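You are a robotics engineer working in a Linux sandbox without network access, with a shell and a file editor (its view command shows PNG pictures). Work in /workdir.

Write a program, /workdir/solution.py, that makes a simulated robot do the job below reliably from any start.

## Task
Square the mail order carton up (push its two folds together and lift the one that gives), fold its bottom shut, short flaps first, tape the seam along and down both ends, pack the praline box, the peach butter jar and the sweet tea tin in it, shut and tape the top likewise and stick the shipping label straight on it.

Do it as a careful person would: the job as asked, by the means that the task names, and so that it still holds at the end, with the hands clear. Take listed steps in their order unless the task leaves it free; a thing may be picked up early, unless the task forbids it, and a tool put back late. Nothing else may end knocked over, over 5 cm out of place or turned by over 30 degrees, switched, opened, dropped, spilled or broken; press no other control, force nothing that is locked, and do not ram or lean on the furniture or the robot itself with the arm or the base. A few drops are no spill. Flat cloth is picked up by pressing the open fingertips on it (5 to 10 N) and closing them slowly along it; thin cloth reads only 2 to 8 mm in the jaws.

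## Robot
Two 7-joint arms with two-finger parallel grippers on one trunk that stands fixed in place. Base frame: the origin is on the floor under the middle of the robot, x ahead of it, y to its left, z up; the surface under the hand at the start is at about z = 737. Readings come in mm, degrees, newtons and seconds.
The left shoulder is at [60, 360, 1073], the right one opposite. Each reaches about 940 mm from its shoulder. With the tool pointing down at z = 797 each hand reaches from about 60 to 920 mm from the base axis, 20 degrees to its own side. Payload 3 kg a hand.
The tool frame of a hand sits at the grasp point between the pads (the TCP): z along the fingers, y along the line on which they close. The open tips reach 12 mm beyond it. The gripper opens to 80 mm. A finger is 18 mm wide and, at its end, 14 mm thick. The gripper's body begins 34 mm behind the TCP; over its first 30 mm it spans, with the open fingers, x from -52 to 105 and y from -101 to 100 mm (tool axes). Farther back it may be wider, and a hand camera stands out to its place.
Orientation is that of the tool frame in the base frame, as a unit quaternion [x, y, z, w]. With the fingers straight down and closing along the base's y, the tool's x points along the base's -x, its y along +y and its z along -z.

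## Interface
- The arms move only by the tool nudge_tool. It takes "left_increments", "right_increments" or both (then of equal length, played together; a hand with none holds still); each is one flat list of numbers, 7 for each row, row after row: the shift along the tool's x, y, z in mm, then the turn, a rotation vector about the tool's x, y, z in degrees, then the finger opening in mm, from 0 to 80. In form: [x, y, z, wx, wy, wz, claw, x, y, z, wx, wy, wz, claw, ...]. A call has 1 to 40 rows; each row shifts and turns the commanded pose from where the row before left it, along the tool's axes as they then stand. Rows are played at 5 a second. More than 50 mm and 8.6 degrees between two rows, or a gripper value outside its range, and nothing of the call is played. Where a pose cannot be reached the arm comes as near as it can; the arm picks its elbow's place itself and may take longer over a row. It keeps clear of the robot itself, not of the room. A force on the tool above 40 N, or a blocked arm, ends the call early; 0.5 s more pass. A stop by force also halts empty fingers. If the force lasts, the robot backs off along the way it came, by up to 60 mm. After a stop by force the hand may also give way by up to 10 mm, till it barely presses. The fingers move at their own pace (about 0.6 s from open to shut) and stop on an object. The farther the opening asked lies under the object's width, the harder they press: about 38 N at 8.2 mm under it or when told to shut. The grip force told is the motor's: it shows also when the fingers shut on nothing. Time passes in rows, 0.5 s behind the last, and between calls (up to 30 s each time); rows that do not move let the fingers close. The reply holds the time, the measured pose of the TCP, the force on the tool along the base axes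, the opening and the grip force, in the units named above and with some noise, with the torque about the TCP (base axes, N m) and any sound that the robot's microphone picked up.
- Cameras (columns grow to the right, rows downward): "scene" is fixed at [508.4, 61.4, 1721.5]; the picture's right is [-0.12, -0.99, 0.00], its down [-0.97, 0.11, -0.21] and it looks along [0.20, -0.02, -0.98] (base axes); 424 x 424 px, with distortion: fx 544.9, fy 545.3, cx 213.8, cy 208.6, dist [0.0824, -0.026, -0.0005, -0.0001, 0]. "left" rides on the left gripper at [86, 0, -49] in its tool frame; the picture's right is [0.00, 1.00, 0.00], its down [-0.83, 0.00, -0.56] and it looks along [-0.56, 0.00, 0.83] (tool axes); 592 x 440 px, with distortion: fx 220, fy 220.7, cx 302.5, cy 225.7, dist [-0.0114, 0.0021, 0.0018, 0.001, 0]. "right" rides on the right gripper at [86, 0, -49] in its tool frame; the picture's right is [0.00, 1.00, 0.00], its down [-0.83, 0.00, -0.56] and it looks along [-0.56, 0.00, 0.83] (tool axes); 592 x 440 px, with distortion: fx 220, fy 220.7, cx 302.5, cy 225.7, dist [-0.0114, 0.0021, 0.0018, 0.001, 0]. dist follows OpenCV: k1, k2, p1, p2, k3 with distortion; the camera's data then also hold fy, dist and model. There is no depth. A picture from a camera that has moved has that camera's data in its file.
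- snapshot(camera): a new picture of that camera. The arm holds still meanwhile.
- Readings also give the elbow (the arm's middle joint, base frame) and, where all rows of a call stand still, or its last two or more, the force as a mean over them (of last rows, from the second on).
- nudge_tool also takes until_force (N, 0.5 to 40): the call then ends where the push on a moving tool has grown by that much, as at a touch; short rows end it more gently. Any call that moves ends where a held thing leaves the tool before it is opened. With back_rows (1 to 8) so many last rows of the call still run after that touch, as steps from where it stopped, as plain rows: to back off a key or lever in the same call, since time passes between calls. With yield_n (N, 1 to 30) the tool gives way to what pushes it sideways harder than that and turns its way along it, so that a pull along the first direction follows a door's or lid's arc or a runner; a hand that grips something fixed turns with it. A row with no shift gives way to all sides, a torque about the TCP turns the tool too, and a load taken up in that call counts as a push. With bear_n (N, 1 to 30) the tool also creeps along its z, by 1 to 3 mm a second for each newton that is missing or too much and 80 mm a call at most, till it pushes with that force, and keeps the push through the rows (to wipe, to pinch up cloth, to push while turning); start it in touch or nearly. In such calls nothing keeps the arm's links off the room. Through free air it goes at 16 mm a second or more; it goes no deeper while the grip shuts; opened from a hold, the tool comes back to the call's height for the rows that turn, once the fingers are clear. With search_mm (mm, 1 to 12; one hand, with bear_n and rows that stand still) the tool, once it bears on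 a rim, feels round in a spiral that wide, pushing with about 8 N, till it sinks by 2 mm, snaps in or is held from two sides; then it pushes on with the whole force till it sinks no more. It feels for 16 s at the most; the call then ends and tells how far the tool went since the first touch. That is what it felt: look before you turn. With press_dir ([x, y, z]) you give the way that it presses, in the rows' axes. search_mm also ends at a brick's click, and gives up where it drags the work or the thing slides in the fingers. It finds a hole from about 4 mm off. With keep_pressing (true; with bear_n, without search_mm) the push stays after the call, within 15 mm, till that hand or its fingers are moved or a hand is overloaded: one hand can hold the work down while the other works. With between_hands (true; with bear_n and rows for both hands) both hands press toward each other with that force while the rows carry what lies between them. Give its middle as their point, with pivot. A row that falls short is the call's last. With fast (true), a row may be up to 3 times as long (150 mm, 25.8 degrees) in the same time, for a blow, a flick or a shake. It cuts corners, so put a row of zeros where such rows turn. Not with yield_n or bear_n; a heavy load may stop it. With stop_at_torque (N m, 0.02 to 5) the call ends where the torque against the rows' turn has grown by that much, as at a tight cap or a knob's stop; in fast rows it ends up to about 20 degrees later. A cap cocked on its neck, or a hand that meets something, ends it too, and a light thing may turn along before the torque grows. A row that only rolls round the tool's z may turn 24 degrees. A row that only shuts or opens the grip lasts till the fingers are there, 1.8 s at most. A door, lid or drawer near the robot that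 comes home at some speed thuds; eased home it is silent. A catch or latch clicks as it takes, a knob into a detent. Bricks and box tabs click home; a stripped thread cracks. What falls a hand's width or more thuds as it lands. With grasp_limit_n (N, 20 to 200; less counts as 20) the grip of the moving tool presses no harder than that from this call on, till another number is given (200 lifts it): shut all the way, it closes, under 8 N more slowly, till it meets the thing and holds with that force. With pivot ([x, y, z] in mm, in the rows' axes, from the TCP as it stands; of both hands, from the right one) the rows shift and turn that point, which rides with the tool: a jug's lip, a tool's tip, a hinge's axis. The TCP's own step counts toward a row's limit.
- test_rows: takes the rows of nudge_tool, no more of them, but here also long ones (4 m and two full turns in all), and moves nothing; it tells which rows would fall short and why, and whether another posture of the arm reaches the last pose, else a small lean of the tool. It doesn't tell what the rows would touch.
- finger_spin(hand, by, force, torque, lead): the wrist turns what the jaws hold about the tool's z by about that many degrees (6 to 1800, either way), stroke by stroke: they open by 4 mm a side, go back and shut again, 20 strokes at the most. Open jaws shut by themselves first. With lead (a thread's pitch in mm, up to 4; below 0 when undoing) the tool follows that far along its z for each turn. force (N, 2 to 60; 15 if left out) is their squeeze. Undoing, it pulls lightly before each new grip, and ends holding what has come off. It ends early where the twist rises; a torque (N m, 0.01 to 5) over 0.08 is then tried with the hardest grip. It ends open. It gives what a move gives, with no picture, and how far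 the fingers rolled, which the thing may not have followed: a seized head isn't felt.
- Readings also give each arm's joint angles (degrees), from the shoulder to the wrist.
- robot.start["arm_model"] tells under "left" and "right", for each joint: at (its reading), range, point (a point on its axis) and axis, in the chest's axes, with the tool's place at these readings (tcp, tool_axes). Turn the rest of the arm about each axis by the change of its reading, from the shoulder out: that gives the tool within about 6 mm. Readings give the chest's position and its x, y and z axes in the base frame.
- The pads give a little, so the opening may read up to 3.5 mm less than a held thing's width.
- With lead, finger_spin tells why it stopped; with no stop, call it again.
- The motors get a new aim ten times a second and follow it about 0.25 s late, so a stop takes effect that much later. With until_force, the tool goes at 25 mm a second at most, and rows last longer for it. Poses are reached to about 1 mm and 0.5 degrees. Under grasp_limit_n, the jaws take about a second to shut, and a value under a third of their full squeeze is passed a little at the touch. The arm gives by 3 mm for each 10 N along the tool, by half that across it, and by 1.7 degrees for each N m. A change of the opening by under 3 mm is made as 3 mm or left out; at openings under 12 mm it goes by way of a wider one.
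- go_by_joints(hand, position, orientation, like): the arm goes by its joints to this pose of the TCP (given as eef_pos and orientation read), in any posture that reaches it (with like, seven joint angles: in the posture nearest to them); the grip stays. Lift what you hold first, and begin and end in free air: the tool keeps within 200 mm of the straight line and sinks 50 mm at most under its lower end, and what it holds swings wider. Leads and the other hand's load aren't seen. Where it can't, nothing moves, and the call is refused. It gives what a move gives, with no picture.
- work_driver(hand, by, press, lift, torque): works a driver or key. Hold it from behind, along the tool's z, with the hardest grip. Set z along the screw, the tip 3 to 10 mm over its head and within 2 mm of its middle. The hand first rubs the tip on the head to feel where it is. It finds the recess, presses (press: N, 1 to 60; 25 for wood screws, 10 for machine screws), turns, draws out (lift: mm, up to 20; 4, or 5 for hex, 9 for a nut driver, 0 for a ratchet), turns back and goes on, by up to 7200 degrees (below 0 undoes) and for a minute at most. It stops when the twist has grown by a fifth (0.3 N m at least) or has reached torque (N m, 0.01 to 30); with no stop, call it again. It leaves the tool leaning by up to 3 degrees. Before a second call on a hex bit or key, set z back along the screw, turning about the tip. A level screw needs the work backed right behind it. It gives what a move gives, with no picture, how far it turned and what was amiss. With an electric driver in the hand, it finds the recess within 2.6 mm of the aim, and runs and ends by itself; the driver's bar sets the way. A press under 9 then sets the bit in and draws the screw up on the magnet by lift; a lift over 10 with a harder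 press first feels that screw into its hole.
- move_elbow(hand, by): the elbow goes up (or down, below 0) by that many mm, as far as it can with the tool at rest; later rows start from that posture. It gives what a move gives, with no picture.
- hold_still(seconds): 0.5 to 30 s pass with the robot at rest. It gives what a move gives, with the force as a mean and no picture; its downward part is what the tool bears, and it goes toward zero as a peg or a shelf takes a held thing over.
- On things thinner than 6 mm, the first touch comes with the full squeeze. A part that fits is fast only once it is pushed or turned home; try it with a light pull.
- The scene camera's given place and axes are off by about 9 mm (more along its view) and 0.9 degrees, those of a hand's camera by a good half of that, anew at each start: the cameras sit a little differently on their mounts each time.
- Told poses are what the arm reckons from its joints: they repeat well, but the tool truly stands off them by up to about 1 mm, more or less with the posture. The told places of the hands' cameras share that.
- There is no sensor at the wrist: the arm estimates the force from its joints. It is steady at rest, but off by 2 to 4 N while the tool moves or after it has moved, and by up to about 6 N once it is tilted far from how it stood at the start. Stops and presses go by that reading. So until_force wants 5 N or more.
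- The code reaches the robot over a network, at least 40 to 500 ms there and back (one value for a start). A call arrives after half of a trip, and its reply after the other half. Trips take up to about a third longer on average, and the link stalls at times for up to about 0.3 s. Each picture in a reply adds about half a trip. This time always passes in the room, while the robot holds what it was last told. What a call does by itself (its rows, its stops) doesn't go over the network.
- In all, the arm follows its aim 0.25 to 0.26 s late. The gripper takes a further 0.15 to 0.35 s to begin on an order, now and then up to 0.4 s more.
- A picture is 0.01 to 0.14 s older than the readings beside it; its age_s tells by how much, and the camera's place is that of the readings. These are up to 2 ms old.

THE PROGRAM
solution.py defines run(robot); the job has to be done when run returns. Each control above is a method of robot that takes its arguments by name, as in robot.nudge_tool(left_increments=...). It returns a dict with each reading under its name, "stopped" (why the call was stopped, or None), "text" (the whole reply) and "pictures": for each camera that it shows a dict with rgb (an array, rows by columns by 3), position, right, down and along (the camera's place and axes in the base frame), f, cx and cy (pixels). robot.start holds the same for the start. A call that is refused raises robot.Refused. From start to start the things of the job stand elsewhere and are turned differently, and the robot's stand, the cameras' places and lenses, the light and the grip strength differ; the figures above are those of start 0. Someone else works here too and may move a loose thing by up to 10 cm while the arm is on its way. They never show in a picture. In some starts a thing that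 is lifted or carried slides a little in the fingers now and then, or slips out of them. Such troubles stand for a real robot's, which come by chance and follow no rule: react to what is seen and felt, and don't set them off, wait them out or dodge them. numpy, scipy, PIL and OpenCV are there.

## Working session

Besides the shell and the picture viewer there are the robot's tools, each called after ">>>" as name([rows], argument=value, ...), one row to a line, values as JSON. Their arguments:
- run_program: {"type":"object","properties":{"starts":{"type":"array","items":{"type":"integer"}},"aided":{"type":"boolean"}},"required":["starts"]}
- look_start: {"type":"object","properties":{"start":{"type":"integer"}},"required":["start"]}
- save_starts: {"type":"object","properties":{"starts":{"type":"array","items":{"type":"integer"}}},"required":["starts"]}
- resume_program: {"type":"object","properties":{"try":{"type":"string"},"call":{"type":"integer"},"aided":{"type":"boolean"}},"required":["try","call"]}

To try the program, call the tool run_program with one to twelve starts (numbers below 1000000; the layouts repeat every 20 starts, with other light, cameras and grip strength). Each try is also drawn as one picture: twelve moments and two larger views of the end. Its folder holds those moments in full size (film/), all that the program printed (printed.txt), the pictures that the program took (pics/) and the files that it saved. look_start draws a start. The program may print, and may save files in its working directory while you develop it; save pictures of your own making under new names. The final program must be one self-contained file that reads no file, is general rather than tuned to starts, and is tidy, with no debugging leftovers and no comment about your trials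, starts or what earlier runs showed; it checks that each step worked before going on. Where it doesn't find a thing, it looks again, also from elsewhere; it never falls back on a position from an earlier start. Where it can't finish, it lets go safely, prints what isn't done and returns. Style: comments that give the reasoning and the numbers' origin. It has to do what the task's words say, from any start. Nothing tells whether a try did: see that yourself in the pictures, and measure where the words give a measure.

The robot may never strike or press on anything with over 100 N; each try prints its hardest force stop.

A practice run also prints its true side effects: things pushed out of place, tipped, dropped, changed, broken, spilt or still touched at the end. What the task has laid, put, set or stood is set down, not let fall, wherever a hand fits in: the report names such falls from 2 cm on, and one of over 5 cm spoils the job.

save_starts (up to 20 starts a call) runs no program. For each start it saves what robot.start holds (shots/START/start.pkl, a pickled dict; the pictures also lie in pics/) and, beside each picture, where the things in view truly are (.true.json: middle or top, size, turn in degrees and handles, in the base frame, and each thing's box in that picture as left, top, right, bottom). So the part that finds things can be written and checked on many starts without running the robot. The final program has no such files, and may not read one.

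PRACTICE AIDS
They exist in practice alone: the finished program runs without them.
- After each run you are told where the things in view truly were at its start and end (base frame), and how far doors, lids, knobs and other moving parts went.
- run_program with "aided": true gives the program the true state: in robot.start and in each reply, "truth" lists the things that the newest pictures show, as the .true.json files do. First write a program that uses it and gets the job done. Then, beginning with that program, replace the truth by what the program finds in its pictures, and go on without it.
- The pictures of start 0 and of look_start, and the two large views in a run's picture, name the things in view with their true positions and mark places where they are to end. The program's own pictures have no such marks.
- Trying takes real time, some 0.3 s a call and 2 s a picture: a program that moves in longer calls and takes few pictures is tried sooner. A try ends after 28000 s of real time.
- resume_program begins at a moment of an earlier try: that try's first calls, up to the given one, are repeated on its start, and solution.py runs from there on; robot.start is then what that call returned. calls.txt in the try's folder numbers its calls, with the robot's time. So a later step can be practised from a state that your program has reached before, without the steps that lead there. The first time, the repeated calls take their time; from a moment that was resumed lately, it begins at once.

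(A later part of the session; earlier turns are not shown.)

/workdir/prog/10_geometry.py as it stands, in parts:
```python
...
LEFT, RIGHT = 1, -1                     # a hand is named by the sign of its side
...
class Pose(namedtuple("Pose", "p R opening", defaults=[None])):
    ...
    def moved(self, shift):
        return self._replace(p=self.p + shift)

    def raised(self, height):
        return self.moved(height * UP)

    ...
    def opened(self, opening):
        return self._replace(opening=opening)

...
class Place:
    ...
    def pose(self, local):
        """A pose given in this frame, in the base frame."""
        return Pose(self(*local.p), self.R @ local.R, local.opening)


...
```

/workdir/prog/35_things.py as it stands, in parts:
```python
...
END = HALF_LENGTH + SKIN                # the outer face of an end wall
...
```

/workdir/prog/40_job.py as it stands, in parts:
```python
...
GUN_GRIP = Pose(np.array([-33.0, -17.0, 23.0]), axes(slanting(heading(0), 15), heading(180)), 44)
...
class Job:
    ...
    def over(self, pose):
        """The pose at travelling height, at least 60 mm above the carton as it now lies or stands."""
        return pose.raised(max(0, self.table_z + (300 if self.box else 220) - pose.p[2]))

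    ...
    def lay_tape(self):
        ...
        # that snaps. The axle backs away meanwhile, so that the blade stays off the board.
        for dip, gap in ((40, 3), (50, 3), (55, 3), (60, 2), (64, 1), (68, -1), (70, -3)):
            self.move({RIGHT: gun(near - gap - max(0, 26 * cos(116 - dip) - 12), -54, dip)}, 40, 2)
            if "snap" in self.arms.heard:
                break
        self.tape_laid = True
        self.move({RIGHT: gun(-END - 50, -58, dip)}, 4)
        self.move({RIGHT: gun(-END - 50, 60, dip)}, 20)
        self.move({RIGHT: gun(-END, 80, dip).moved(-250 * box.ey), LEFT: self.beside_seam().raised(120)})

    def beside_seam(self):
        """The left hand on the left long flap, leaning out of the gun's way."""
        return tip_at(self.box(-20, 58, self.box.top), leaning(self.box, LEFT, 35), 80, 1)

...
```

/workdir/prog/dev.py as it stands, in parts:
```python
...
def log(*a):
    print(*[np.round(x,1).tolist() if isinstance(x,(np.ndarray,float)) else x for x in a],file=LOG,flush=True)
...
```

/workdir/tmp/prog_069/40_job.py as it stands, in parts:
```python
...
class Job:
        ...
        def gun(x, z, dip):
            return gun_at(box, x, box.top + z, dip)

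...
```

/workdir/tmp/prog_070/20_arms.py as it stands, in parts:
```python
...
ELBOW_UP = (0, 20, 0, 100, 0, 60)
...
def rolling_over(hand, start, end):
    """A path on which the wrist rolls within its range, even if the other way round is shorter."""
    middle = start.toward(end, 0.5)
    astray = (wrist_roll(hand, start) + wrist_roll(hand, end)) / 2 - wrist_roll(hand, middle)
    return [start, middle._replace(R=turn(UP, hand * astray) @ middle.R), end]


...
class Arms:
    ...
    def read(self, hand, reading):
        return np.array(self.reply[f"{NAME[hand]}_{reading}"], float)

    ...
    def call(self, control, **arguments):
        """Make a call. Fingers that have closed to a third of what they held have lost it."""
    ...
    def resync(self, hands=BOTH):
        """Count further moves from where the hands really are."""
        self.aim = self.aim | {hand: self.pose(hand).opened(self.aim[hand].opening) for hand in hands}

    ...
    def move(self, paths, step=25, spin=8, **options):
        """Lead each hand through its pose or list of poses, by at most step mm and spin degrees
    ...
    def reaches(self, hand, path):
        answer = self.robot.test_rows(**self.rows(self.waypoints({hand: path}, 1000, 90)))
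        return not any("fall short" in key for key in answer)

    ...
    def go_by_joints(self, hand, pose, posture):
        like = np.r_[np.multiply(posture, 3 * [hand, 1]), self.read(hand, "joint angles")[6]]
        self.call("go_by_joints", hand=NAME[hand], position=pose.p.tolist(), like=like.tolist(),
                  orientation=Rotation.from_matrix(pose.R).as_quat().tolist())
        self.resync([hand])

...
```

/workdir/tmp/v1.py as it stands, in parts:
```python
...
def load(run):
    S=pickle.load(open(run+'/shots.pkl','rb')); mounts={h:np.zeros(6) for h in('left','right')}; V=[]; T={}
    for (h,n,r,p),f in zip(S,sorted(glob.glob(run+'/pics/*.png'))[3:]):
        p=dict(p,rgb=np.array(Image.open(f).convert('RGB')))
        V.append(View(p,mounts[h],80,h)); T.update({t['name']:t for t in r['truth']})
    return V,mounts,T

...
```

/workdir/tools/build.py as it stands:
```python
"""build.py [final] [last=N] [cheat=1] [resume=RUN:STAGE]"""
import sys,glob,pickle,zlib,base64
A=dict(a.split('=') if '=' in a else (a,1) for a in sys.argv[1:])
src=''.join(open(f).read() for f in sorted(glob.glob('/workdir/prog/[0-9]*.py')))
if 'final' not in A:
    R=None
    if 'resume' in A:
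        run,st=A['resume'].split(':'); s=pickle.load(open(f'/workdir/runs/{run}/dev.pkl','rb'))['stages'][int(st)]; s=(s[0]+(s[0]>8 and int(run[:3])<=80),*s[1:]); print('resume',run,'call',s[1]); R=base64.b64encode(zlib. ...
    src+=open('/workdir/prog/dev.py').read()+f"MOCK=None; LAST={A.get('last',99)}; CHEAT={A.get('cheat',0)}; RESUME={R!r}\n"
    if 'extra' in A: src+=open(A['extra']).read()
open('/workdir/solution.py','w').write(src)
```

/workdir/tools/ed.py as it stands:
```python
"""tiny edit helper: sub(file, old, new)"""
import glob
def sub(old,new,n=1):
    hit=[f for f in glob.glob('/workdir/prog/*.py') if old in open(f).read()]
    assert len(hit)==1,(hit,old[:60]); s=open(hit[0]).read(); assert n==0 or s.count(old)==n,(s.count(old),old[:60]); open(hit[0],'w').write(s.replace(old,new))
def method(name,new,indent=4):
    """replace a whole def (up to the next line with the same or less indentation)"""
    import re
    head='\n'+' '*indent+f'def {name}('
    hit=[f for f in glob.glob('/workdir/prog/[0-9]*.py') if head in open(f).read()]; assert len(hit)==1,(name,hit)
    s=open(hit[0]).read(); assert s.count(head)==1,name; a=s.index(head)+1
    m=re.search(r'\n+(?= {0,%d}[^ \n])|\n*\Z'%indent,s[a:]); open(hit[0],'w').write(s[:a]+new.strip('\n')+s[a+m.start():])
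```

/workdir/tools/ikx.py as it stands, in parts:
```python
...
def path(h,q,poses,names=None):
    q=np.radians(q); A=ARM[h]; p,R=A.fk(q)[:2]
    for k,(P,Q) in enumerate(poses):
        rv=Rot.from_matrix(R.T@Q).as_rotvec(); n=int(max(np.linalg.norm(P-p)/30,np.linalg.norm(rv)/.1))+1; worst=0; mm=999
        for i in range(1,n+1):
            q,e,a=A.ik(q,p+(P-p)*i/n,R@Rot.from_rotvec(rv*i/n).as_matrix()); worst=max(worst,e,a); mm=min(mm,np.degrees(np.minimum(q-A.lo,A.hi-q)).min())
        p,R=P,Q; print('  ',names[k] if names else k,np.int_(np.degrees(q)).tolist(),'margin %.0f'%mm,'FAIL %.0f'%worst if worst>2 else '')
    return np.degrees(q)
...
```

>>> run_program(starts=[201,203,206,212,217], aided=true)

```text
start 201: the program ran to its end; ended at 1486 s after 825 calls; force stops 0; side effects: none; picture: runs/087_start201/film.png
truly, at the start (base frame, mm): mail order carton middle [709.0, -55.0, 748.0], turned -94.0 degrees; praline box middle [729.0, 164.0, 767.0], turned -61.0 degrees; mail order carton inside top [665.0, -52.0, 820.0], turned -94.0 degrees; peach butter jar middle [605.0, -369.0, 780.0], turned -84.0 degrees; sweet tea tin middle [617.0, 191.0, 780.0], turned -99.0 degrees; shipping label middle [832.0, 143.0, 822.0], turned -94.0 degrees; mail order carton back bottom flap middle [615.0, -189.0, 757.0], turned to 0.0 degrees (shut 90.0, open 0.0); mail order carton back wall middle [701.0, -194.0, 757.0], turned to 178.0 degrees (shut 90.0, open 0.0); label feeder middle [863.0, 141.0, 784.0], turned -94.0 degrees; red tape gun middle [739.0, -443.0, 776.0], turned 6.0 degrees; mail order carton back top flap middle [787.0, -200.0, 757.0], turned to 0.0 degrees (shut 90.0, open 0.0); mail order carton left bottom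 flap middle [629.0, -20.0, 755.0], turned to 0.0 degrees (shut 90.0, open 0.0); mail order carton left wall middle [711.0, -25.0, 755.0], turned to 2.0 degrees (shut 90.0, open 0.0); mail order carton front bottom flap middle [623.0, -49.0, 748.0], turned to 0.0 degrees (shut 90.0, open 0.0); mail order carton left top flap middle [794.0, -30.0, 755.0], turned to 0.0 degrees (shut 90.0, open 0.0); mail order carton front top flap middle [796.0, -60.0, 748.0], turned to 0.0 degrees (shut 90.0, open 0.0)
truly, at the end (base frame, mm): mail order carton middle [614.0, -107.0, 799.0], turned 177.0 degrees; shipping label middle [615.0, -70.0, 852.0], turned -94.0 degrees; mail order carton front top flap middle [616.0, -72.0, 850.0], turned to 90.2 degrees (shut 90.0, open 0.0); mail order carton back top flap middle [620.0, 1.0, 850.0], turned to 90.3 degrees (shut 90.0, open 0.0); mail order carton right top flap middle [552.0, -32.0, 846.0], turned to 89.9 degrees (shut 90.0, open 0.0); mail order carton back wall middle [622.0, 36.0, 799.0], turned to 90.2 degrees (shut 90.0, open 0.0); mail order carton left top flap middle [684.0, -39.0, 846.0], turned to 89.9 degrees (shut 90.0, open 0.0); mail order carton right wall middle [517.0, -29.0, 799.0], turned to 89.8 degrees (shut 90.0, open 0.0); mail order carton left wall middle [720.0, -41.0, 799.0], turned to 89.8 degrees (shut 90.0, open 0.0); mail order carton back bottom flap middle [620.0, 1.0, 748.0], turned to 90.0 degrees (shut 90.0, open 0.0); label feeder middle [863.0, 141.0, 784.0], turned -94.0 degrees; red tape gun middle [738.0, -443.0, 776.0], turned 7.0 degrees
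truly, parts that move: mail order carton back bottom flap turns from 90 (shut) to 0 (open) degrees: 0 at the start, -2.4 to 90.3 on the way, 90 at the end; mail order carton back wall turns from 90 (shut) to 0 (open) degrees: 178 at the start, 46.4 to 178 on the way, 90.2 at the end; mail order carton back top flap turns from 90 (shut) to 0 (open) degrees: 0 at the start, -114.3 to 90.4 on the way, 90.3 at the end; mail order carton left bottom flap turns from 90 (shut) to 0 (open) degrees: 0 at the start, 0 to 99.7 on the way, 89.7 at the end; mail order carton left wall turns from 90 (shut) to 0 (open) degrees: 2 at the start, 2 to 133.6 on the way, 89.8 at the end; mail order carton front bottom flap turns from 90 (shut) to 0 (open) degrees: 0 at the start, -1.5 to 90.3 on the way, 90 at the end; mail order carton left top flap turns from 90 (shut) to 0 (open) degrees: 0 at the start, -8 to 98.7 on the way, 89.9 at the end; mail order carton front top flap turns from 90 (shut) to 0 (open) degrees: 0 at the start, -113.8 to 90.3 on the way, 90.2 at the end
Trying to tape the bottom: it has slipped out of the right hand.
Trying to tape the bottom: it has slipped out of the right hand.

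start 203: the program ran to its end; ended at 1427 s after 747 calls; force stops 0; side effects: none; picture: runs/087_start203/film.png
truly, at the start (base frame, mm): mail order carton middle [730.0, 55.0, 748.0], turned -87.0 degrees; praline box middle [730.0, 305.0, 766.0], turned 59.0 degrees; mail order carton inside top [686.0, 52.0, 820.0], turned -87.0 degrees; peach butter jar middle [663.0, -269.0, 779.0], turned -77.0 degrees; sweet tea tin middle [623.0, 329.0, 780.0], turned -46.0 degrees; shipping label middle [829.0, 266.0, 821.0], turned -87.0 degrees; mail order carton back bottom flap middle [652.0, -90.0, 757.0], turned to 0.0 degrees (shut 90.0, open 0.0); mail order carton back wall middle [738.0, -85.0, 757.0], turned to 178.0 degrees (shut 90.0, open 0.0); red tape gun middle [805.0, -328.0, 775.0], turned 13.0 degrees; mail order carton back top flap middle [824.0, -80.0, 757.0], turned to 0.0 degrees (shut 90.0, open 0.0); mail order carton front bottom flap middle [644.0, 50.0, 748.0], turned to 0.0 degrees (shut 90.0, open 0.0); mail order carton left bottom flap middle [646.0, 80.0, 754.0], turned to 0.0 degrees (shut 90.0, open 0.0); mail order carton left wall middle [729.0, 85.0, 754.0], turned to 2.0 degrees (shut 90.0, open 0.0)
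truly, at the end (base frame, mm): mail order carton middle [635.0, -59.0, 799.0], turned 174.0 degrees; shipping label middle [637.0, -19.0, 851.0], turned -97.0 degrees; mail order carton front top flap middle [640.0, -23.0, 849.0], turned to 90.3 degrees (shut 90.0, open 0.0); mail order carton back top flap middle [647.0, 49.0, 849.0], turned to 90.3 degrees (shut 90.0, open 0.0); mail order carton right top flap middle [578.0, 20.0, 845.0], turned to 89.9 degrees (shut 90.0, open 0.0); mail order carton back wall middle [651.0, 84.0, 799.0], turned to 90.2 degrees (shut 90.0, open 0.0); mail order carton left top flap middle [709.0, 5.0, 845.0], turned to 89.9 degrees (shut 90.0, open 0.0); mail order carton right wall middle [542.0, 24.0, 799.0], turned to 89.8 degrees (shut 90.0, open 0.0); mail order carton left wall middle [745.0, 1.0, 799.0], turned to 89.8 degrees (shut 90.0, open 0.0); label feeder middle [860.0, 267.0, 784.0], turned -87.0 degrees; red tape gun middle [808.0, -327.0, 775.0], turned 14.0 degrees
truly, parts that move: mail order carton back bottom flap turns from 90 (shut) to 0 (open) degrees: 0 at the start, -2.7 to 90.3 on the way, 90 at the end; mail order carton back wall turns from 90 (shut) to 0 (open) degrees: 178 at the start, 45.6 to 178 on the way, 90.2 at the end; mail order carton back top flap turns from 90 (shut) to 0 (open) degrees: 0 at the start, -115 to 90.4 on the way, 90.3 at the end; mail order carton front bottom flap turns from 90 (shut) to 0 (open) degrees: 0 at the start, -1.4 to 90.3 on the way, 90 at the end; mail order carton left bottom flap turns from 90 (shut) to 0 (open) degrees: 0 at the start, 0 to 100.9 on the way, 89.7 at the end; mail order carton left wall turns from 90 (shut) to 0 (open) degrees: 2 at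 the start, 2 to 134.4 on the way, 89.8 at the end; mail order carton left top flap turns from 90 (shut) to 0 (open) degrees: 0 at the start, -9.2 to 100.5 on the way, 89.9 at the end; mail order carton front top flap turns from 90 (shut) to 0 (open) degrees: 0 at the start, -114.3 to 90.3 on the way, 90.3 at the end
Trying to tape the bottom: it has slipped out of the right hand.
Trying to tape the bottom: it has slipped out of the right hand.

start 206: the program ran to its end; ended at 1720 s after 794 calls; force stops 0; side effects: none; picture: runs/087_start206/film.png
truly, at the start (base frame, mm): mail order carton middle [690.0, -88.0, 745.0], turned -108.0 degrees; praline box middle [727.0, 209.0, 763.0], turned -144.0 degrees; mail order carton inside top [647.0, -74.0, 816.0], turned -108.0 degrees; peach butter jar middle [555.0, -423.0, 776.0], turned -94.0 degrees; sweet tea tin middle [622.0, 118.0, 776.0], turned -64.0 degrees; shipping label middle [834.0, 131.0, 818.0], turned -92.0 degrees; mail order carton back bottom flap middle [564.0, -194.0, 754.0], turned to 0.0 degrees (shut 90.0, open 0.0); mail order carton right bottom flap middle [558.0, -224.0, 747.0], turned to -0.0 degrees (shut 90.0, open 0.0); mail order carton back wall middle [646.0, -221.0, 754.0], turned to 178.0 degrees (shut 90.0, open 0.0); mail order carton back top flap middle [728.0, -248.0, 754.0], turned to 0.0 degrees (shut 90.0, open 0.0); mail order carton front bottom flap middle [608.0, -61.0, 745.0], turned to 0.0 degrees (shut 90.0, open 0.0); mail order carton left bottom flap middle [621.0, -34.0, 751.0], turned to 0.0 degrees (shut 90.0, open 0.0); mail order carton left wall middle [699.0, -59.0, 751.0], turned to 2.0 degrees (shut 90.0, open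 0.0); mail order carton front top flap middle [772.0, -115.0, 745.0], turned to 0.0 degrees (shut 90.0, open 0.0); mail order carton left top flap middle [777.0, -85.0, 751.0], turned to 0.0 degrees (shut 90.0, open 0.0); label feeder middle [865.0, 130.0, 780.0], turned -92.0 degrees
truly, at the end (base frame, mm): mail order carton middle [584.0, -112.0, 795.0], turned 173.0 degrees; shipping label middle [588.0, -74.0, 848.0], turned -97.0 degrees; mail order carton back top flap middle [597.0, -5.0, 846.0], turned to 90.3 degrees (shut 90.0, open 0.0); mail order carton front top flap middle [588.0, -76.0, 846.0], turned to 90.3 degrees (shut 90.0, open 0.0); mail order carton right top flap middle [527.0, -33.0, 842.0], turned to 89.9 degrees (shut 90.0, open 0.0); mail order carton back wall middle [601.0, 31.0, 795.0], turned to 90.2 degrees (shut 90.0, open 0.0); mail order carton left top flap middle [658.0, -48.0, 842.0], turned to 89.9 degrees (shut 90.0, open 0.0); mail order carton right wall middle [491.0, -28.0, 795.0], turned to 89.8 degrees (shut 90.0, open 0.0); mail order carton left wall middle [694.0, -53.0, 795.0], turned to 89.8 degrees (shut 90.0, open 0.0); label feeder middle [865.0, 130.0, 780.0], turned -92.0 degrees
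truly, parts that move: mail order carton back bottom flap turns from 90 (shut) to 0 (open) degrees: 0 at the start, -1.5 to 90.3 on the way, 90 at the end; mail order carton right bottom flap turns from 90 (shut) to 0 (open) degrees: -0 at the start, -0 to 99.3 on the way, 89.7 at the end; mail order carton back wall turns from 90 (shut) to 0 (open) degrees: 178 at the start, 45.4 to 178 on the way, 90.2 at the end; mail order carton back top flap turns from 90 (shut) to 0 (open) degrees: 0 at the start, -114.8 to 90.4 on the way, 90.3 at the end; mail order carton front bottom flap turns from 90 (shut) to 0 (open) degrees: 0 at the start, -1.5 to 90.3 on the way, 90 at the end; mail order carton left bottom flap turns from 90 (shut) to 0 (open) degrees: 0 at the start, 0 to 100.1 on the way, 89.7 at the end; mail order carton left wall turns from 90 (shut) to 0 (open) degrees: 2 at the start, 2 to 134.6 on the way, 89.8 at the end; mail order carton front top flap turns from 90 (shut) to 0 (open) degrees: 0 at the start, -114.1 to 90.3 on the way, 90.3 at the end
Trying to tape the bottom: it has slipped out of the right hand.
Trying to tape the bottom: it has slipped out of the right hand.

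start 212: the program ran to its end; ended at 1552 s after 795 calls; force stops 0; side effects: none; picture: runs/087_start212/film.png
truly, at the start (base frame, mm): mail order carton middle [716.0, -35.0, 733.0], turned -86.0 degrees; praline box middle [690.0, 268.0, 751.0], turned 178.0 degrees; mail order carton inside top [671.0, -38.0, 805.0], turned -86.0 degrees; peach butter jar middle [651.0, -360.0, 764.0], turned -76.0 degrees; sweet tea tin middle [652.0, 172.0, 765.0], turned -172.0 degrees; shipping label middle [812.0, 177.0, 806.0], turned -86.0 degrees; mail order carton back bottom flap middle [638.0, -180.0, 742.0], turned to 0.0 degrees (shut 90.0, open 0.0); mail order carton back wall middle [725.0, -174.0, 742.0], turned to 178.0 degrees (shut 90.0, open 0.0); mail order carton front bottom flap middle [629.0, -40.0, 733.0], turned to 0.0 degrees (shut 90.0, open 0.0); mail order carton left bottom flap middle [631.0, -10.0, 739.0], turned to 0.0 degrees (shut 90.0, open 0.0); mail order carton back top flap middle [811.0, -169.0, 742.0], turned to 0.0 degrees (shut 90.0, open 0.0); mail order carton left wall middle [714.0, -5.0, 739.0], turned to 2.0 degrees (shut 90.0, open 0.0); mail order carton front top flap middle [802.0, -29.0, 733.0], turned to 0.0 degrees (shut 90.0, open 0.0); mail order carton left top flap middle [796.0, 1.0, 739.0], turned to 0.0 degrees (shut 90.0, open 0.0); red tape gun middle [794.0, -417.0, 760.0], turned 14.0 degrees; label feeder middle [843.0, 179.0, 769.0], turned -86.0 degrees
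truly, at the end (base frame, mm): mail order carton middle [654.0, -109.0, 784.0], turned -172.0 degrees; shipping label middle [654.0, -70.0, 836.0], turned -82.0 degrees; mail order carton back top flap middle [639.0, -2.0, 834.0], turned to 90.3 degrees (shut 90.0, open 0.0); mail order carton front top flap middle [650.0, -74.0, 834.0], turned to 90.3 degrees (shut 90.0, open 0.0); mail order carton right top flap middle [579.0, -47.0, 831.0], turned to 89.9 degrees (shut 90.0, open 0.0); mail order carton back wall middle [635.0, 33.0, 784.0], turned to 90.2 degrees (shut 90.0, open 0.0); mail order carton left top flap middle [710.0, -29.0, 831.0], turned to 89.9 degrees (shut 90.0, open 0.0); mail order carton right wall middle [544.0, -52.0, 784.0], turned to 89.8 degrees (shut 90.0, open 0.0); mail order carton left wall middle [745.0, -24.0, 784.0], turned to 89.8 degrees (shut 90.0, open 0.0); mail order carton back bottom flap middle [639.0, -2.0, 733.0], turned to 90.0 degrees (shut 90.0, open 0.0); label feeder middle [843.0, 179.0, 769.0], turned -86.0 degrees; red tape gun middle [793.0, -416.0, 760.0], turned 14.0 degrees
truly, parts that move: mail order carton back bottom flap turns from 90 (shut) to 0 (open) degrees: 0 at the start, -3.6 to 90.3 on the way, 90 at the end; mail order carton back wall turns from 90 (shut) to 0 (open) degrees: 178 at the start, 45 to 178 on the way, 90.2 at the end; mail order carton front bottom flap turns from 90 (shut) to 0 (open) degrees: 0 at the start, -1 to 90.3 on the way, 90 at the end; mail order carton left bottom flap turns from 90 (shut) to 0 (open) degrees: 0 at the start, 0 to 100.8 on the way, 89.7 at the end; mail order carton back top flap turns from 90 (shut) to 0 (open) degrees: 0 at the start, -114.1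 to 90.4 on the way, 90.3 at the end; mail order carton left wall turns from 90 (shut) to 0 (open) degrees: 2 at the start, 2 to 135 on the way, 89.8 at the end; mail order carton front top flap turns from 90 (shut) to 0 (open) degrees: 0 at the start, -113 to 90.3 on the way, 90.3 at the end; mail order carton left top flap turns from 90 (shut) to 0 (open) degrees: 0 at the start, -10.7 to 99.4 on the way, 89.9 at the end
Trying to tape the bottom: it has slipped out of the right hand.
Trying to tape the bottom: it has slipped out of the right hand.

start 217: the program ran to its end; ended at 1477 s after 747 calls; force stops 0; side effects: mo gun is still touched; picture: runs/087_start217/film.png
truly, at the start (base frame, mm): mail order carton middle [698.0, -83.0, 741.0], turned -91.0 degrees; praline box middle [693.0, 197.0, 759.0], turned -124.0 degrees; mail order carton inside top [654.0, -82.0, 813.0], turned -91.0 degrees; peach butter jar middle [627.0, -370.0, 772.0], turned -78.0 degrees; sweet tea tin middle [593.0, 98.0, 773.0], turned -79.0 degrees; shipping label middle [837.0, 99.0, 814.0], turned -94.0 degrees; mail order carton back bottom flap middle [611.0, -222.0, 750.0], turned to 0.0 degrees (shut 90.0, open 0.0); mail order carton left bottom flap middle [616.0, -52.0, 747.0], turned to 0.0 degrees (shut 90.0, open 0.0); mail order carton front bottom flap middle [612.0, -82.0, 741.0], turned to 0.0 degrees (shut 90.0, open 0.0); mail order carton left wall middle [699.0, -53.0, 747.0], turned to 2.0 degrees (shut 90.0, open 0.0); mail order carton back wall middle [697.0, -223.0, 750.0], turned to 178.0 degrees (shut 90.0, open 0.0); mail order carton left top flap middle [781.0, -54.0, 747.0], turned to 0.0 degrees (shut 90.0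, open 0.0); label feeder middle [868.0, 97.0, 777.0], turned -94.0 degrees; mail order carton back top flap middle [783.0, -224.0, 750.0], turned to 0.0 degrees (shut 90.0, open 0.0)
truly, at the end (base frame, mm): mail order carton middle [581.0, -112.0, 792.0], turned 171.0 degrees; praline box middle [615.0, -47.0, 766.0], turned 172.0 degrees; mail order carton inside top [592.0, -41.0, 747.0], turned 171.0 degrees; shipping label middle [837.0, 99.0, 814.0], turned -94.0 degrees; red tape gun middle [400.0, -257.0, 1205.0], turned -10.0 degrees; mail order carton back top flap middle [597.0, -5.0, 842.0], turned to 90.3 degrees (shut 90.0, open 0.0); mail order carton right top flap middle [526.0, -31.0, 838.0], turned to 90.0 degrees (shut 90.0, open 0.0); mail order carton front top flap middle [586.0, -77.0, 842.0], turned to 90.3 degrees (shut 90.0, open 0.0); mail order carton left top flap middle [657.0, -51.0, 838.0], turned to 90.0 degrees (shut 90.0, open 0.0); mail order carton back wall middle [602.0, 30.0, 792.0], turned to 90.2 degrees (shut 90.0, open 0.0); mail order carton right wall middle [491.0, -26.0, 792.0], turned to 89.8 degrees (shut 90.0, open 0.0); mail order carton left wall middle [692.0, -56.0, 792.0], turned to 89.8 degrees (shut 90.0, open 0.0); mail order carton right bottom flap middle [526.0, -31.0, 745.0], turned to 89.7 degrees (shut 90.0, open 0.0); label feeder middle [868.0, 97.0, 777.0], turned -94.0 degrees
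truly, parts that move: mail order carton back bottom flap turns from 90 (shut) to 0 (open) degrees: 0 at the start, -2.2 to 90.3 on the way, 90 at the end; mail order carton left bottom flap turns from 90 (shut) to 0 (open) degrees: 0 at the start, 0 to 101.6 on the way, 89.7 at the end; mail order carton front bottom flap turns from 90 (shut) to 0 (open) degrees: 0 at the start, -0.5 to 90.3 on the way, 90 at the end; mail order carton left wall turns from 90 (shut) to 0 (open) degrees: 2 at the start, 2 to 135 on the way, 89.8 at the end; mail order carton back wall turns from 90 (shut) to 0 (open) degrees: 178 at the start, 45 to 178 on the way, 90.2 at the end; mail order carton left top flap turns from 90 (shut) to 0 (open) degrees: 0 at the start, -8.8 to 100.3 on the way, 90 at the end; mail order carton back top flap turns from 90 (shut) to 0 (open) degrees: 0 at the start, -117.1 to 90.5 on the way, 90.3 at the end; mail order carton front top flap turns from 90 (shut) to 0 (open) degrees: 0 at the start, -117 to 90.3 on the way, 90.3 at the end
Trying to tape the bottom: it has slipped out of the right hand.
Trying to tape the bottom: it has slipped out of the right hand.
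Trying to tape the top: it found no way there; nothing moved.
Trying to tape the top: it found no way there; nothing moved.
Trying to tape the top: it found no way there; nothing moved.
Trying to tape the top: it found no way there; nothing moved.
```

```bash
cd /workdir && export OMP_NUM_THREADS=1 && n=$(grep -n "found no way" runs/087_start217/log.txt | head -1 | cut -d: -f1); sed -n "$((n-9)),$((n+8))p" runs/087_start217/log.txt | sed -E 's/ w[0-9?]+ b\[.*y-?[0-9]+//' | cut -c1-330; python - <<'E'
import pickle,numpy as np
d=pickle.load(open('/workdir/runs/087_start217/dev.pkl','rb'))
last=None
for n,w,name,r in d['hist']:
    if 'right_joint angles' in r and (w.split(':')[0] in('take_gun','put_gun_back','travel','put_down') or (last and last.startswith('lay_tape') and not w.startswith('lay'))) and (n>640 or 380<n<470): print(n,w,name[:5],np.round(r['right_eef_pos']),np.round(r['right_joint angles']))
    elif name=='test_rows' and n>720: print(n,w,r['text'][:420])
    last=w
E
```

```text
#726 lay_tape:2008 nu t1450 l[2,-1,9]F[0,0,20]w80 r[-1,1,2]F[-9,2,-3]w22 G[344,-2,857] -9 90 {'heard': 'rip, rip, snap, rip'}
#727 lay_tape:2009 nu t1452 l[2,-1,9]F[0,0,20]w80 r[3,0,2]F[0,0,-4]w22 G[341,-2,858] -9 90 
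#728 lay_tape:2013 nu t1456 l[2,-1,9]F[0,0,20]w80 r[2,0,2]F[0,0,-6]w22 G[402,-11,923] -9 90 
#729 lay_tape:2013 nu t1458 l[2,-1,9]F[0,0,20]w80 r[2,0,2]F[-2,0,-4]w22 G[425,-15,934] -9 90 {'heard': 'snap'}
#730 lay_tape:2017 nu t1461 l[2,-1,9]F[0,0,20]w80 r[2,0,2]F[-1,1,-4]w22 G[389,-9,929] -9 90 
#731 lay_tape:2018 nu t1463 l[2,-1,9]F[0,0,20]w80 r[1,0,3]F[0,0,-5]w22 G[388,-9,1048] -9 90 
#732 lay_tape:2019 nu t1468 l[1,0,1]F[0,1,1]w80 r[1,-1,1]F[0,0,-6]w22 G[400,-265,1066] -9 90 
#733 travel:1345 right hand would fall short: row 2, 3 (row 2: joint 5, 6 at its end (1 is at the shoulder); short by 189.0 mm and 50.0 degrees; another posture of the arm reaches the last pose)
#734 travel:1347 nu t1469 l[1,0,1]F[0,2,2]w80 r[2,1,-15]F[-1,0,-6]w22 G[401,-263,1151] -9 90 {'right hand out of reach, app': 'row 4 (row 4: joint 5, 6 at its end (1 is at the shoulder); short by 16.0 mm and 0.0 degrees)'}
== TROUBLE Refused('it found no way there; nothing moved') ['tape:1883', 'put_gun_back:1929', 'travel:1348', 'go_by_joints:377', 'call:290', 'f:2344', 'call:68', '_answer:54']
#735 travel:1345 right hand would fall short: row 2, 3 (row 2: joint 5, 6 at its end (1 is at the shoulder); short by 214.0 mm and 55.0 degrees; another posture of the arm reaches the last pose)
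#736 travel:1347 nu t1471 l[0,0,0]F[-1,2,2]w80 r[0,1,-86]F[-1,1,-4]w22 G[400,-262,1164] -9 90 {'right hand out of reach, app': 'row 2 (row 2: joint 5, 6 at its end (1 is at the shoulder); short by 15.0 mm and 0.0 degrees)'}
== TROUBLE Refused('it found no way there; nothing moved') ['recover:1234', 'back_off:1221', 'travel:1348', 'go_by_joints:377', 'call:290', 'f:2344', 'call:68', '_answer:54']
#737 travel:1345 right hand would fall short: row 2, 3 (row 2: joint 5, 6 at its end (1 is at the shoulder); short by 217.0 mm and 55.0 degrees; another posture of the arm reaches the last pose)
#738 travel:1347 nu t1473 l[0,0,0]F[0,1,2]w80 r[0,2,-86]F[-1,0,-6]w22 G[400,-260,1178] -9 91 {'right hand out of reach, app': 'row 2 (row 2: joint 5, 6 at its end (1 is at the shoulder); short by 15.0 mm and 0.0 degrees)'}
== TROUBLE Refused('it found no way there; nothing moved') ['recover:1234', 'back_off:1221', 'travel:1348', 'go_by_joints:377', 'call:290', 'f:2344', 'call:68', '_answer:54']
#739 travel:1345 right hand would fall short: row 2, 3 (row 2: joint 5, 6 at its end (1 is at the shoulder); short by 220.0 mm and 55.0 degrees; another posture of the arm reaches the last pose)
#740 travel:1347 nu t1475 l[0,0,0]F[-1,1,1]w80 r[0,2,-87]F[0,0,-5]w22 G[400,-258,1191] -10 91 {'right hand out of reach, app': 'row 2 (row 2: joint 5, 6 at its end (1 is at the shoulder); short by 15.0 mm and 0.0 degrees)'}
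382 travel:1350 nudge [ 494. -272. 1111.] [ -3. -22.  11. 136.  13.  63. -74.]
384 travel:1350 nudge [ 494. -272. 1111.] [ -3. -22.  11. 136.  13.  63. -74.]
396 travel:1350 nudge [ 704. -466. 1039.] [-18.  14.   7. 110.   8.  44. -35.]
404 travel:1350 nudge [ 682. -514. 1039.] [-18.  11.   4. 114.   3.  40. -11.]
406 put_down:1391 nudge [ 682. -515.  765.] [-17.  41.   3. 115.   3.   9. -13.]
407 put_down:1394 nudge [ 683. -515.  765.] [-17.  41.   3. 115.   3.   9. -13.]
408 put_down:1396 nudge [ 683. -515.  805.] [-17.  35.   3. 117.   3.  13. -12.]
411 travel:1350 nudge [ 682. -514. 1038.] [-17.  11.   2. 114.   3.  40. -11.]
413 travel:1350 nudge [ 494. -273. 1109.] [ -3. -22.  11. 137.  13.  62. -74.]
438 travel:1350 nudge [ 682. -515. 1037.] [-27.  11.  13. 114.  -0.  41.  -9.]
447 take_gun:1914 nudge [ 687. -514.  791.] [-21.  38.   7. 115.  -6.  12.  -5.]
448 take_gun:1916 nudge [ 694. -114. 1138.] [ -4.  14.  13. 108.  86.  63.  45.]
449 take_gun:1916 nudge [ 731.  -51. 1138.] [-2. 24. 18. 95. 80. 58. 62.]
450 take_gun:1917 nudge [ 714.  -49. 1121.] [-2. 23. 19. 98. 81. 60. 66.]
451 take_gun:1918 hold_ [ 714.  -49. 1121.] [-2. 23. 19. 98. 81. 60. 66.]
454 touch_wall:1982 nudge [ 734.  -52. 1036.] [-2. 32. 19. 96. 83. 57. 52.]
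686 travel:1350 nudge [ 686. -513. 1037.] [ -7.  12.  -8. 113.   6.  41. -13.]
695 take_gun:1914 nudge [ 686. -513.  791.] [-11.  38.  -2. 115.  13.  13. -19.]
696 take_gun:1916 nudge [ 704. -103. 1073.] [ 10.  20.  -1. 107.  92.  65.  41.]
697 take_gun:1916 nudge [ 733.  -57. 1072.] [12. 27.  1. 97. 90. 63. 54.]
698 take_gun:1917 nudge [ 715.  -54. 1054.] [ 14.  27.  -2. 100.  91.  65.  58.]
699 take_gun:1918 hold_ [ 715.  -54. 1054.] [ 14.  27.  -2. 100.  91.  65.  58.]
702 touch_wall:1982 nudge [734. -56. 970.] [13. 36. -0. 96. 94. 63. 45.]
716 pin_beside_seam:2031 nudge [ 716.  -54. 1026.] [ 12.  29.   1. 100.  91.  65.  58.]
721 touch_wall:1982 nudge [303.  11. 883.] [ 27.  15.  18. 165. 159.  86. -88.]
733 travel:1345 right hand would fall short: row 2, 3 (row 2: joint 5, 6 at its end (1 is at the shoulder); short by 189.0 mm and 50.0 degrees; another posture of the arm reaches the last pose)
734 travel:1347 nudge [ 367. -251. 1165.] [ 79. -85. -59. 145. 164. -33. -85.]
735 travel:1345 right hand would fall short: row 2, 3 (row 2: joint 5, 6 at its end (1 is at the shoulder); short by 214.0 mm and 55.0 degrees; another posture of the arm reaches the last pose)
736 travel:1347 nudge [ 367. -250. 1178.] [ 79. -84. -57. 144. 164. -33. -84.]
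737 travel:1345 right hand would fall short: row 2, 3 (row 2: joint 5, 6 at its end (1 is at the shoulder); short by 217.0 mm and 55.0 degrees; another posture of the arm reaches the last pose)
738 travel:1347 nudge [ 367. -248. 1192.] [ 79. -83. -55. 143. 165. -33. -82.]
739 travel:1345 right hand would fall short: row 2, 3 (row 2: joint 5, 6 at its end (1 is at the shoulder); short by 220.0 mm and 55.0 degrees; another posture of the arm reaches the last pose)
740 travel:1347 nudge [ 367. -246. 1205.] [ 80. -82. -53. 142. 165. -32. -80.]
741 travel:1345 right hand would fall short: row 2, 3 (row 2: joint 5, 6 at its end (1 is at the shoulder); short by 223.0 mm and 55.0 degrees; another posture of the arm reaches the last pose)
742 travel:1347 nudge [ 367. -244. 1219.] [ 80. -82. -51. 142. 165. -32. -78.]
```

```bash
cd /workdir && export OMP_NUM_THREADS=1 && python - <<'E'
import pickle,numpy as np,glob
d=pickle.load(open('/workdir/runs/087_start217/dev.pkl','rb'))
for n,w,name,r in d['hist']:
    if 'right_joint angles' in r and (718<n<733 or 465<n<490) and w[:5] in('lay_t','trave'): print(n,w,np.round(r['right_eef_pos']),np.round(r['right_joint angles']),np.round(r['right_elbow']))
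print()
for f in sorted(glob.glob('/workdir/runs/06[56]*/dev.pkl')+glob.glob('/workdir/runs/08[37]*/dev.pkl')):
    d=pickle.load(open(f,'rb'))
    if 'hist' not in d: continue
    H=d['hist']; o=''
    for i,(n,w,name,r) in enumerate(H[:-4]):
        if w.startswith('lay_tape') and H[i+1][1].startswith('travel'):
            o+=f" | x{r['right_eef_pos'][0]:.0f} {np.round(r['right_joint angles']).astype(int).tolist()}"+(' JOINTS' if any(h[2]=='go_by_joints' for h in H[i:i+5]) else '')
    print(f.split('/')[3].replace('_start','_'),o.replace(', ',' '))
E
```

```text
466 lay_tape:1997 [ 732.  -51. 1099.] [-2. 28. 19. 94. 80. 60. 67.] [ 277. -342. 1316.]
467 lay_tape:1998 [ 733.  -51. 1097.] [-2. 28. 19. 94. 80. 60. 67.] [ 279. -342. 1315.]
468 lay_tape:1998 [ 733.  -51. 1097.] [-2. 28. 19. 94. 80. 60. 67.] [ 279. -342. 1315.]
469 lay_tape:1999 [ 715.  -48. 1097.] [-3. 25. 19. 98. 81. 60. 65.] [ 266. -342. 1326.]
473 lay_tape:2004 [ 538.  -23. 1091.] [ -2.  -1.  24. 132.  97.  59.  56.] [ 132. -329. 1390.]
474 lay_tape:2006 [300.   7. 946.] [  3.  -5.  48. 169. 163.  76. -77.] [  85. -297. 1393.]
482 lay_tape:2008 [313.   5. 906.] [ -0.  12.  42. 165. 154.  80. -88.] [ 184. -305. 1370.]
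483 lay_tape:2009 [309.   6. 907.] [  0.  11.  43. 166. 155.  80. -89.] [ 181. -304. 1371.]
484 lay_tape:2013 [368.  -2. 994.] [  2. -15.  40. 161. 144.  59. -26.] [  39. -307. 1395.]
485 lay_tape:2013 [ 394.   -5. 1012.] [  1. -14.  37. 157. 135.  57. -11.] [  45. -311. 1395.]
486 lay_tape:2013 [ 407.   -7. 1019.] [  1. -14.  36. 155. 132.  56.  -3.] [  49. -312. 1396.]
487 lay_tape:2017 [ 367.   -2. 1014.] [  3. -19.  39. 160. 137.  57.  -3.] [  13. -311. 1392.]
488 lay_tape:2018 [ 3.660e+02 -1.000e+00  1.134e+03] [ 10. -37.  32. 157. 124.  50.  22.] [ -80. -340. 1367.]
489 lay_tape:2019 [ 383. -256. 1153.] [ -7. -47.  -8. 166.  76.  78.  27.] [-117. -348. 1347.]
719 lay_tape:2004 [ 541.  -26. 1026.] [ 15.   6.   6. 133. 102.  59.  46.] [ 169. -320. 1378.]
720 lay_tape:2006 [302.  11. 882.] [ 28.  16.  18. 165. 159.  86. -88.] [ 190. -263. 1357.]
726 lay_tape:2008 [310.  10. 843.] [ 27.  26.  15. 161. 155.  90. -92.] [ 236. -246. 1324.]
727 lay_tape:2009 [307.  10. 844.] [ 27.  26.  16. 161. 155.  91. -92.] [ 235. -245. 1324.]
728 lay_tape:2013 [366.   1. 930.] [ 21.   2.  18. 159. 147.  64. -42.] [ 133. -304. 1386.]
729 lay_tape:2013 [391.  -3. 947.] [ 20.  -0.  17. 156. 140.  60. -26.] [ 125. -311. 1389.]
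730 lay_tape:2017 [355.   3. 943.] [ 22.  -3.  19. 160. 145.  60. -28.] [ 108. -311. 1392.]
731 lay_tape:2018 [ 354.    3. 1062.] [ 26. -25.  19. 160. 138.  46.  -6.] [  -8. -363. 1392.]
732 lay_tape:2019 [ 366. -253. 1081.] [ 78. -96. -69. 153. 144. -33. -78.] [  69. -686. 1068.]

065_113  | x465 [17 -31 -11 155 89 59 21] | x455 [15 -24 -11 158 93 63 10] | x461 [9 -22 -5 157 94 66 10]
065_120  | x484 [-10 -23 -1 147 80 82 20] | x463 [10 -19 -19 155 81 74 4]
065_121  | x512 [1 -16 -14 139 73 83 37] | x517 [7 -9 -20 141 74 81 28]
065_122  | x430 [16 -39 -20 157 74 66 33] | x416 [14 -33 -21 163 78 68 16]
065_123  | x470 [-3 -27 -3 152 85 75 16] | x471 [12 -20 -18 154 84 71 4]
065_124  | x481 [-8 -18 -7 140 71 92 26] | x514 [-7 -12 -7 132 70 93 37] | x475 [12 -14 -25 146 70 84 12]
065_125  | x485 [6 -24 -10 146 78 75 38] | x443 [12 -24 -16 158 83 69 11]
065_126  | x467 [10 -30 -20 148 71 74 42] | x426 [19 -34 -31 162 72 65 17]
065_127  | x408 [7 -41 -6 163 85 67 20]
065_128  | x422 [4 -40 -12 160 78 70 26] | x421 [16 -34 -24 164 78 64 14]
065_129  | x415 [4 -36 -20 157 68 79 24] | x420 [-3 -24 -16 159 72 82 5]
065_130  | x433 [-3 -36 -13 156 74 77 29] | x414 [9 -35 -25 164 74 68 15]
066_127  | x433 [3 -35 -5 157 83 72 24] | x398 [14 -33 -16 168 88 67 -6]
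066_131  | x463 [-5 -30 -1 152 84 75 29] | x470 [14 -23 -17 154 84 68 18]
066_132  | x544 [9 -7 -24 127 69 92 37] | x562 [4 4 -21 124 69 95 29]
066_133  | x512 [6 -20 -8 141 81 73 40] | x497 [8 -15 -12 148 84 73 18]
066_134  | x447 [-3 -33 -7 156 80 75 28] | x431 [15 -30 -24 162 79 65 12]
066_135  | x492 [-2 -26 -2 150 87 71 22] | x480 [14 -20 -16 155 91 66 4]
066_136  | x491 [-16 -21 -3 146 77 84 19] | x499 [8 -12 -26 146 75 80 10]
066_137  | x440 [10 -35 -23 154 70 73 30] | x472 [15 -29 -27 147 68 74 41] | x462 [5 -22 -18 152 74 76 30]
066_138  | x444 [7 -34 -17 155 74 73 25] | x443 [18 -26 -31 156 72 72 14]
066_139  | x503 [4 -18 -15 139 72 83 39] | x465 [13 -20 -25 152 74 76 13]
066_140  | x464 [-7 -28 -2 151 82 79 22] | x454 [12 -23 -20 157 82 72 6]
066_141  | x470 [3 -26 -16 150 75 77 22] | x460 [9 -19 -24 154 77 76 4]
083_200  | x473 [-6 -27 -4 149 80 78 28]
083_201 
083_203  | x486 [-6 -26 2 149 86 75 22]
083_204  | x511 [-8 -12 -5 134 70 92 35]
083_205  | x467 [18 -26 -24 146 71 77 30]
083_208  | x471 [-7 -26 -4 148 77 80 38]
087_201  | x419 [9 -40 -21 158 71 72 28] | x429 [-23 -26 6 157 78 88 11]
087_203  | x479 [2 -28 -5 147 81 73 42] | x423 [17 -33 -17 164 87 62 8]
087_206  | x385 [23 -57 -30 166 62 56 42] | x387 [1 -40 -17 168 75 73 17]
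087_212  | x482 [-23 -14 3 140 71 97 16] | x506 [4 -2 -23 135 67 95 8]
087_217  | x383 [-7 -47 -8 166 76 78 27] | x366 [78 -96 -69 153 144 -33 -78]
```

```bash
cd /workdir && export OMP_NUM_THREADS=1 && python - <<'E'
import sys
sys.path.insert(0,'tools')
from ed import *
sub('''        self.move({RIGHT: gun(-END, 80, dip).moved(-250 * box.ey), LEFT: self.beside_seam().raised(120)})
''','''        # The gun leaves forward as well as aside: straight aside, the wrist would crowd the shoulder.
        self.move({RIGHT: gun(-20, 80, dip).moved(-250 * box.ey), LEFT: self.beside_seam().raised(120)})
''')
E
cat > tmp/pre3.py <<'E'
def PRE(job):
    a=job.arms; R=a.robot; a.aim[RIGHT]=a.aim[RIGHT].opened(0); a.held[RIGHT]=22
    home=job.over(job.gun_home.pose(GUN_GRIP).opened(0))
    def st(m): log('==',m,a.read(RIGHT,'eef_pos'),a.read(RIGHT,'joint angles'),a.reaches(RIGHT,rolling_over(RIGHT,a.aim[RIGHT],home)))
    def t(m,f):
        try: f(); st(m+' ok'); return True
        except Exception as e: st(m+' '+repr(e)[:80])
    st('start')
    t('same',lambda:a.go_by_joints(RIGHT,a.aim[RIGHT],ELBOW_UP))
    t('forward',lambda:job.move({RIGHT:a.aim[RIGHT]._replace(p=np.array([560,-330,1150.]))},20))
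    t('home',lambda:a.go_by_joints(RIGHT,home.raised(100),ELBOW_UP))
    t('elbow',lambda:a.call('move_elbow',hand='right',by=300)); a.resync()
    t('home',lambda:a.go_by_joints(RIGHT,home.raised(100),ELBOW_UP))
    raise KeyboardInterrupt
E
python tools/build.py resume=087_start217:116 extra=tmp/pre3.py
```

```text
resume 087_start217 call 734
```

>>> resume_program(try="087_start217", call=733, aided=true)

```text
start 217: the program ran to its end; ended at 1473 s after 11 calls; force stops 0; side effects: mo gun is still touched; picture: runs/088_start217/film.png
truly, at the start (base frame, mm): mail order carton middle [698.0, -83.0, 741.0], turned -91.0 degrees; praline box middle [693.0, 197.0, 759.0], turned -124.0 degrees; mail order carton inside top [654.0, -82.0, 813.0], turned -91.0 degrees; peach butter jar middle [627.0, -370.0, 772.0], turned -78.0 degrees; sweet tea tin middle [593.0, 98.0, 773.0], turned -79.0 degrees; shipping label middle [837.0, 99.0, 814.0], turned -94.0 degrees; mail order carton back bottom flap middle [611.0, -222.0, 750.0], turned to 0.0 degrees (shut 90.0, open 0.0); mail order carton left bottom flap middle [616.0, -52.0, 747.0], turned to 0.0 degrees (shut 90.0, open 0.0); mail order carton front bottom flap middle [612.0, -82.0, 741.0], turned to 0.0 degrees (shut 90.0, open 0.0); mail order carton left wall middle [699.0, -53.0, 747.0], turned to 2.0 degrees (shut 90.0, open 0.0); mail order carton back wall middle [697.0, -223.0, 750.0], turned to 178.0 degrees (shut 90.0, open 0.0); mail order carton left top flap middle [781.0, -54.0, 747.0], turned to 0.0 degrees (shut 90.0, open 0.0); label feeder middle [868.0, 97.0, 777.0], turned -94.0 degrees; mail order carton back top flap middle [783.0, -224.0, 750.0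], turned to 0.0 degrees (shut 90.0, open 0.0)
truly, at the end (base frame, mm): mail order carton middle [581.0, -112.0, 792.0], turned 171.0 degrees; praline box middle [615.0, -47.0, 766.0], turned 172.0 degrees; mail order carton inside top [592.0, -41.0, 747.0], turned 171.0 degrees; peach butter jar middle [533.0, -66.0, 779.0], turned 89.0 degrees; sweet tea tin middle [541.0, 1.0, 780.0], turned -99.0 degrees; shipping label middle [837.0, 99.0, 814.0], turned -94.0 degrees; red tape gun middle [453.0, -284.0, 1085.0], turned -9.0 degrees; mail order carton back top flap middle [597.0, -5.0, 842.0], turned to 90.3 degrees (shut 90.0, open 0.0); mail order carton right top flap middle [526.0, -31.0, 838.0], turned to 90.0 degrees (shut 90.0, open 0.0); mail order carton front top flap middle [586.0, -77.0, 842.0], turned to 90.3 degrees (shut 90.0, open 0.0); mail order carton left top flap middle [657.0, -51.0, 838.0], turned to 90.0 degrees (shut 90.0, open 0.0); mail order carton back wall middle [602.0, 30.0, 792.0], turned to 90.2 degrees (shut 90.0, open 0.0); mail order carton right wall middle [491.0, -26.0, 792.0], turned to 89.8 degrees (shut 90.0, open 0.0); mail order carton left wall middle [692.0, -56.0, 792.0], turned to 89.8 degrees (shut 90.0, open 0.0); mail order carton back bottom flap middle [597.0, -5.0, 741.0], turned to 90.0 degrees (shut 90.0, open 0.0); mail order carton left bottom flap middle [657.0, -51.0, 745.0], turned to 89.7 degrees (shut 90.0, open 0.0)
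truly, parts that move: mail order carton back bottom flap turns from 90 (shut) to 0 (open) degrees: 0 at the start, -2.2 to 90.3 on the way, 90 at the end; mail order carton left bottom flap turns from 90 (shut) to 0 (open) degrees: 0 at the start, 0 to 101.6 on the way, 89.7 at the end; mail order carton front bottom flap turns from 90 (shut) to 0 (open) degrees: 0 at the start, -0.5 to 90.3 on the way, 90 at the end; mail order carton left wall turns from 90 (shut) to 0 (open) degrees: 2 at the start, 2 to 135 on the way, 89.8 at the end; mail order carton back wall turns from 90 (shut) to 0 (open) degrees: 178 at the start, 45 to 178 on the way, 90.2 at the end; mail order carton left top flap turns from 90 (shut) to 0 (open) degrees: 0 at the start, -8.8 to 100.3 on the way, 90 at the end; mail order carton back top flap turns from 90 (shut) to 0 (open) degrees: 0 at the start, -117.1 to 90.5 on the way, 90.3 at the end; mail order carton front top flap turns from 90 (shut) to 0 (open) degrees: 0 at the start, -117 to 90.3 on the way, 90.3 at the end
```

```bash
cd /workdir && grep "^==" runs/088_start217/log.txt | cut -c1-220
```

```text
== STAGE 16 tape call 734
== start [366.6, -252.8, 1080.7] [78.0, -96.1, -68.9, 152.8, 144.0, -32.9, -78.1] False
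== same Refused('it found no way there; nothing moved') [366.6, -252.8, 1080.7] [78.0, -96.1, -68.9, 152.8, 144.0, -32.9, -78.1] False
== forward Unreachable('the right hand cannot get there') [420.1, -271.7, 1099.3] [82.3, -84.9, -75.0, 139.2, 163.8, -32.9, -101.3] False
== home Refused('it found no way there; nothing moved') [420.1, -271.7, 1099.3] [82.3, -84.9, -75.0, 139.2, 163.8, -32.9, -101.3] False
== elbow ok [420.0, -271.7, 1099.4] [82.3, -84.9, -75.0, 139.2, 163.8, -32.9, -101.2] False
== home Refused('it found no way there; nothing moved') [420.0, -271.7, 1099.4] [82.3, -84.9, -75.0, 139.2, 163.8, -32.9, -101.2] False
== FAILED KeyboardInterrupt() ['PRE:2460']
```

```bash
cd /workdir && grep -n "gun(-20, 80" prog/40_job.py; ls runs | tail -3; ls tools; python - <<'E'
import pickle,glob
f=sorted(glob.glob('/workdir/shots/*/start.pkl'))
print(f[:2])
s=pickle.load(open(f[0],'rb'))
print(s['arm_model']['right'])
E
```

```text
967:        self.move({RIGHT: gun(-20, 80, dip).moved(-250 * box.ey), LEFT: self.beside_seam().raised(120)})
087_start212
087_start217
088_start217
boxfit.py
boxway.py
build.py
drop_src.py
drops.py
dv.py
ed.py
edges.py
gl.sh
ikx.py
inhand.py
joints.py
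last.sh
lg.sh
mc.py
mkstate.py
mock.py
mock2.py
moved.py
plan.py
post.py
pral.py
proof.py
qs.py
rep.py
roller.py
same.py
selfc.py
selfm.py
sheet.py
tab.py
tapes.py
tr.py
vis.py
['/workdir/shots/0/start.pkl', '/workdir/shots/1/start.pkl']
{'at': [11.57, 9.14, 4.34, 111.58, -0.87, 59.25, 16.22], 'range': [[-164.0, 164.0], [-99.0, 99.0], [-164.0, 164.0], [6.0, 174.0], [-164.0, 164.0], [-33.0, 179.0], [-209.0, 119.0]], 'point': [[60.0, -360.0, 0.0], [60.0, -360.0, 0.0], [109.2, -349.9, 312.0], [187.5, -327.5, 298.9], [545.2, -224.3, 173.9], [545.2, -224.3, 173.9], [629.8, -199.7, 66.9]], 'axis': [[0.0, 0.0, 1.0], [-0.2006, 0.9797, 0.0], [0.1557, 0.0319, 0.9873], [-0.2733, 0.9619, 0.012], [0.8255, 0.2409, -0.5104], [-0.2808, 0.9598, -0.0011], [0.0013, -0.0008, -1.0]], 'slides': [False, False, False, False, False, False, False], 'tcp': [630.0, -199.8, -33.1], 'tool_axes': [[-1.0, -0.0014, -0.0013], [-0.0014, 1.0, -0.0008], [0.0013, -0.0008, -1.0]]}
```

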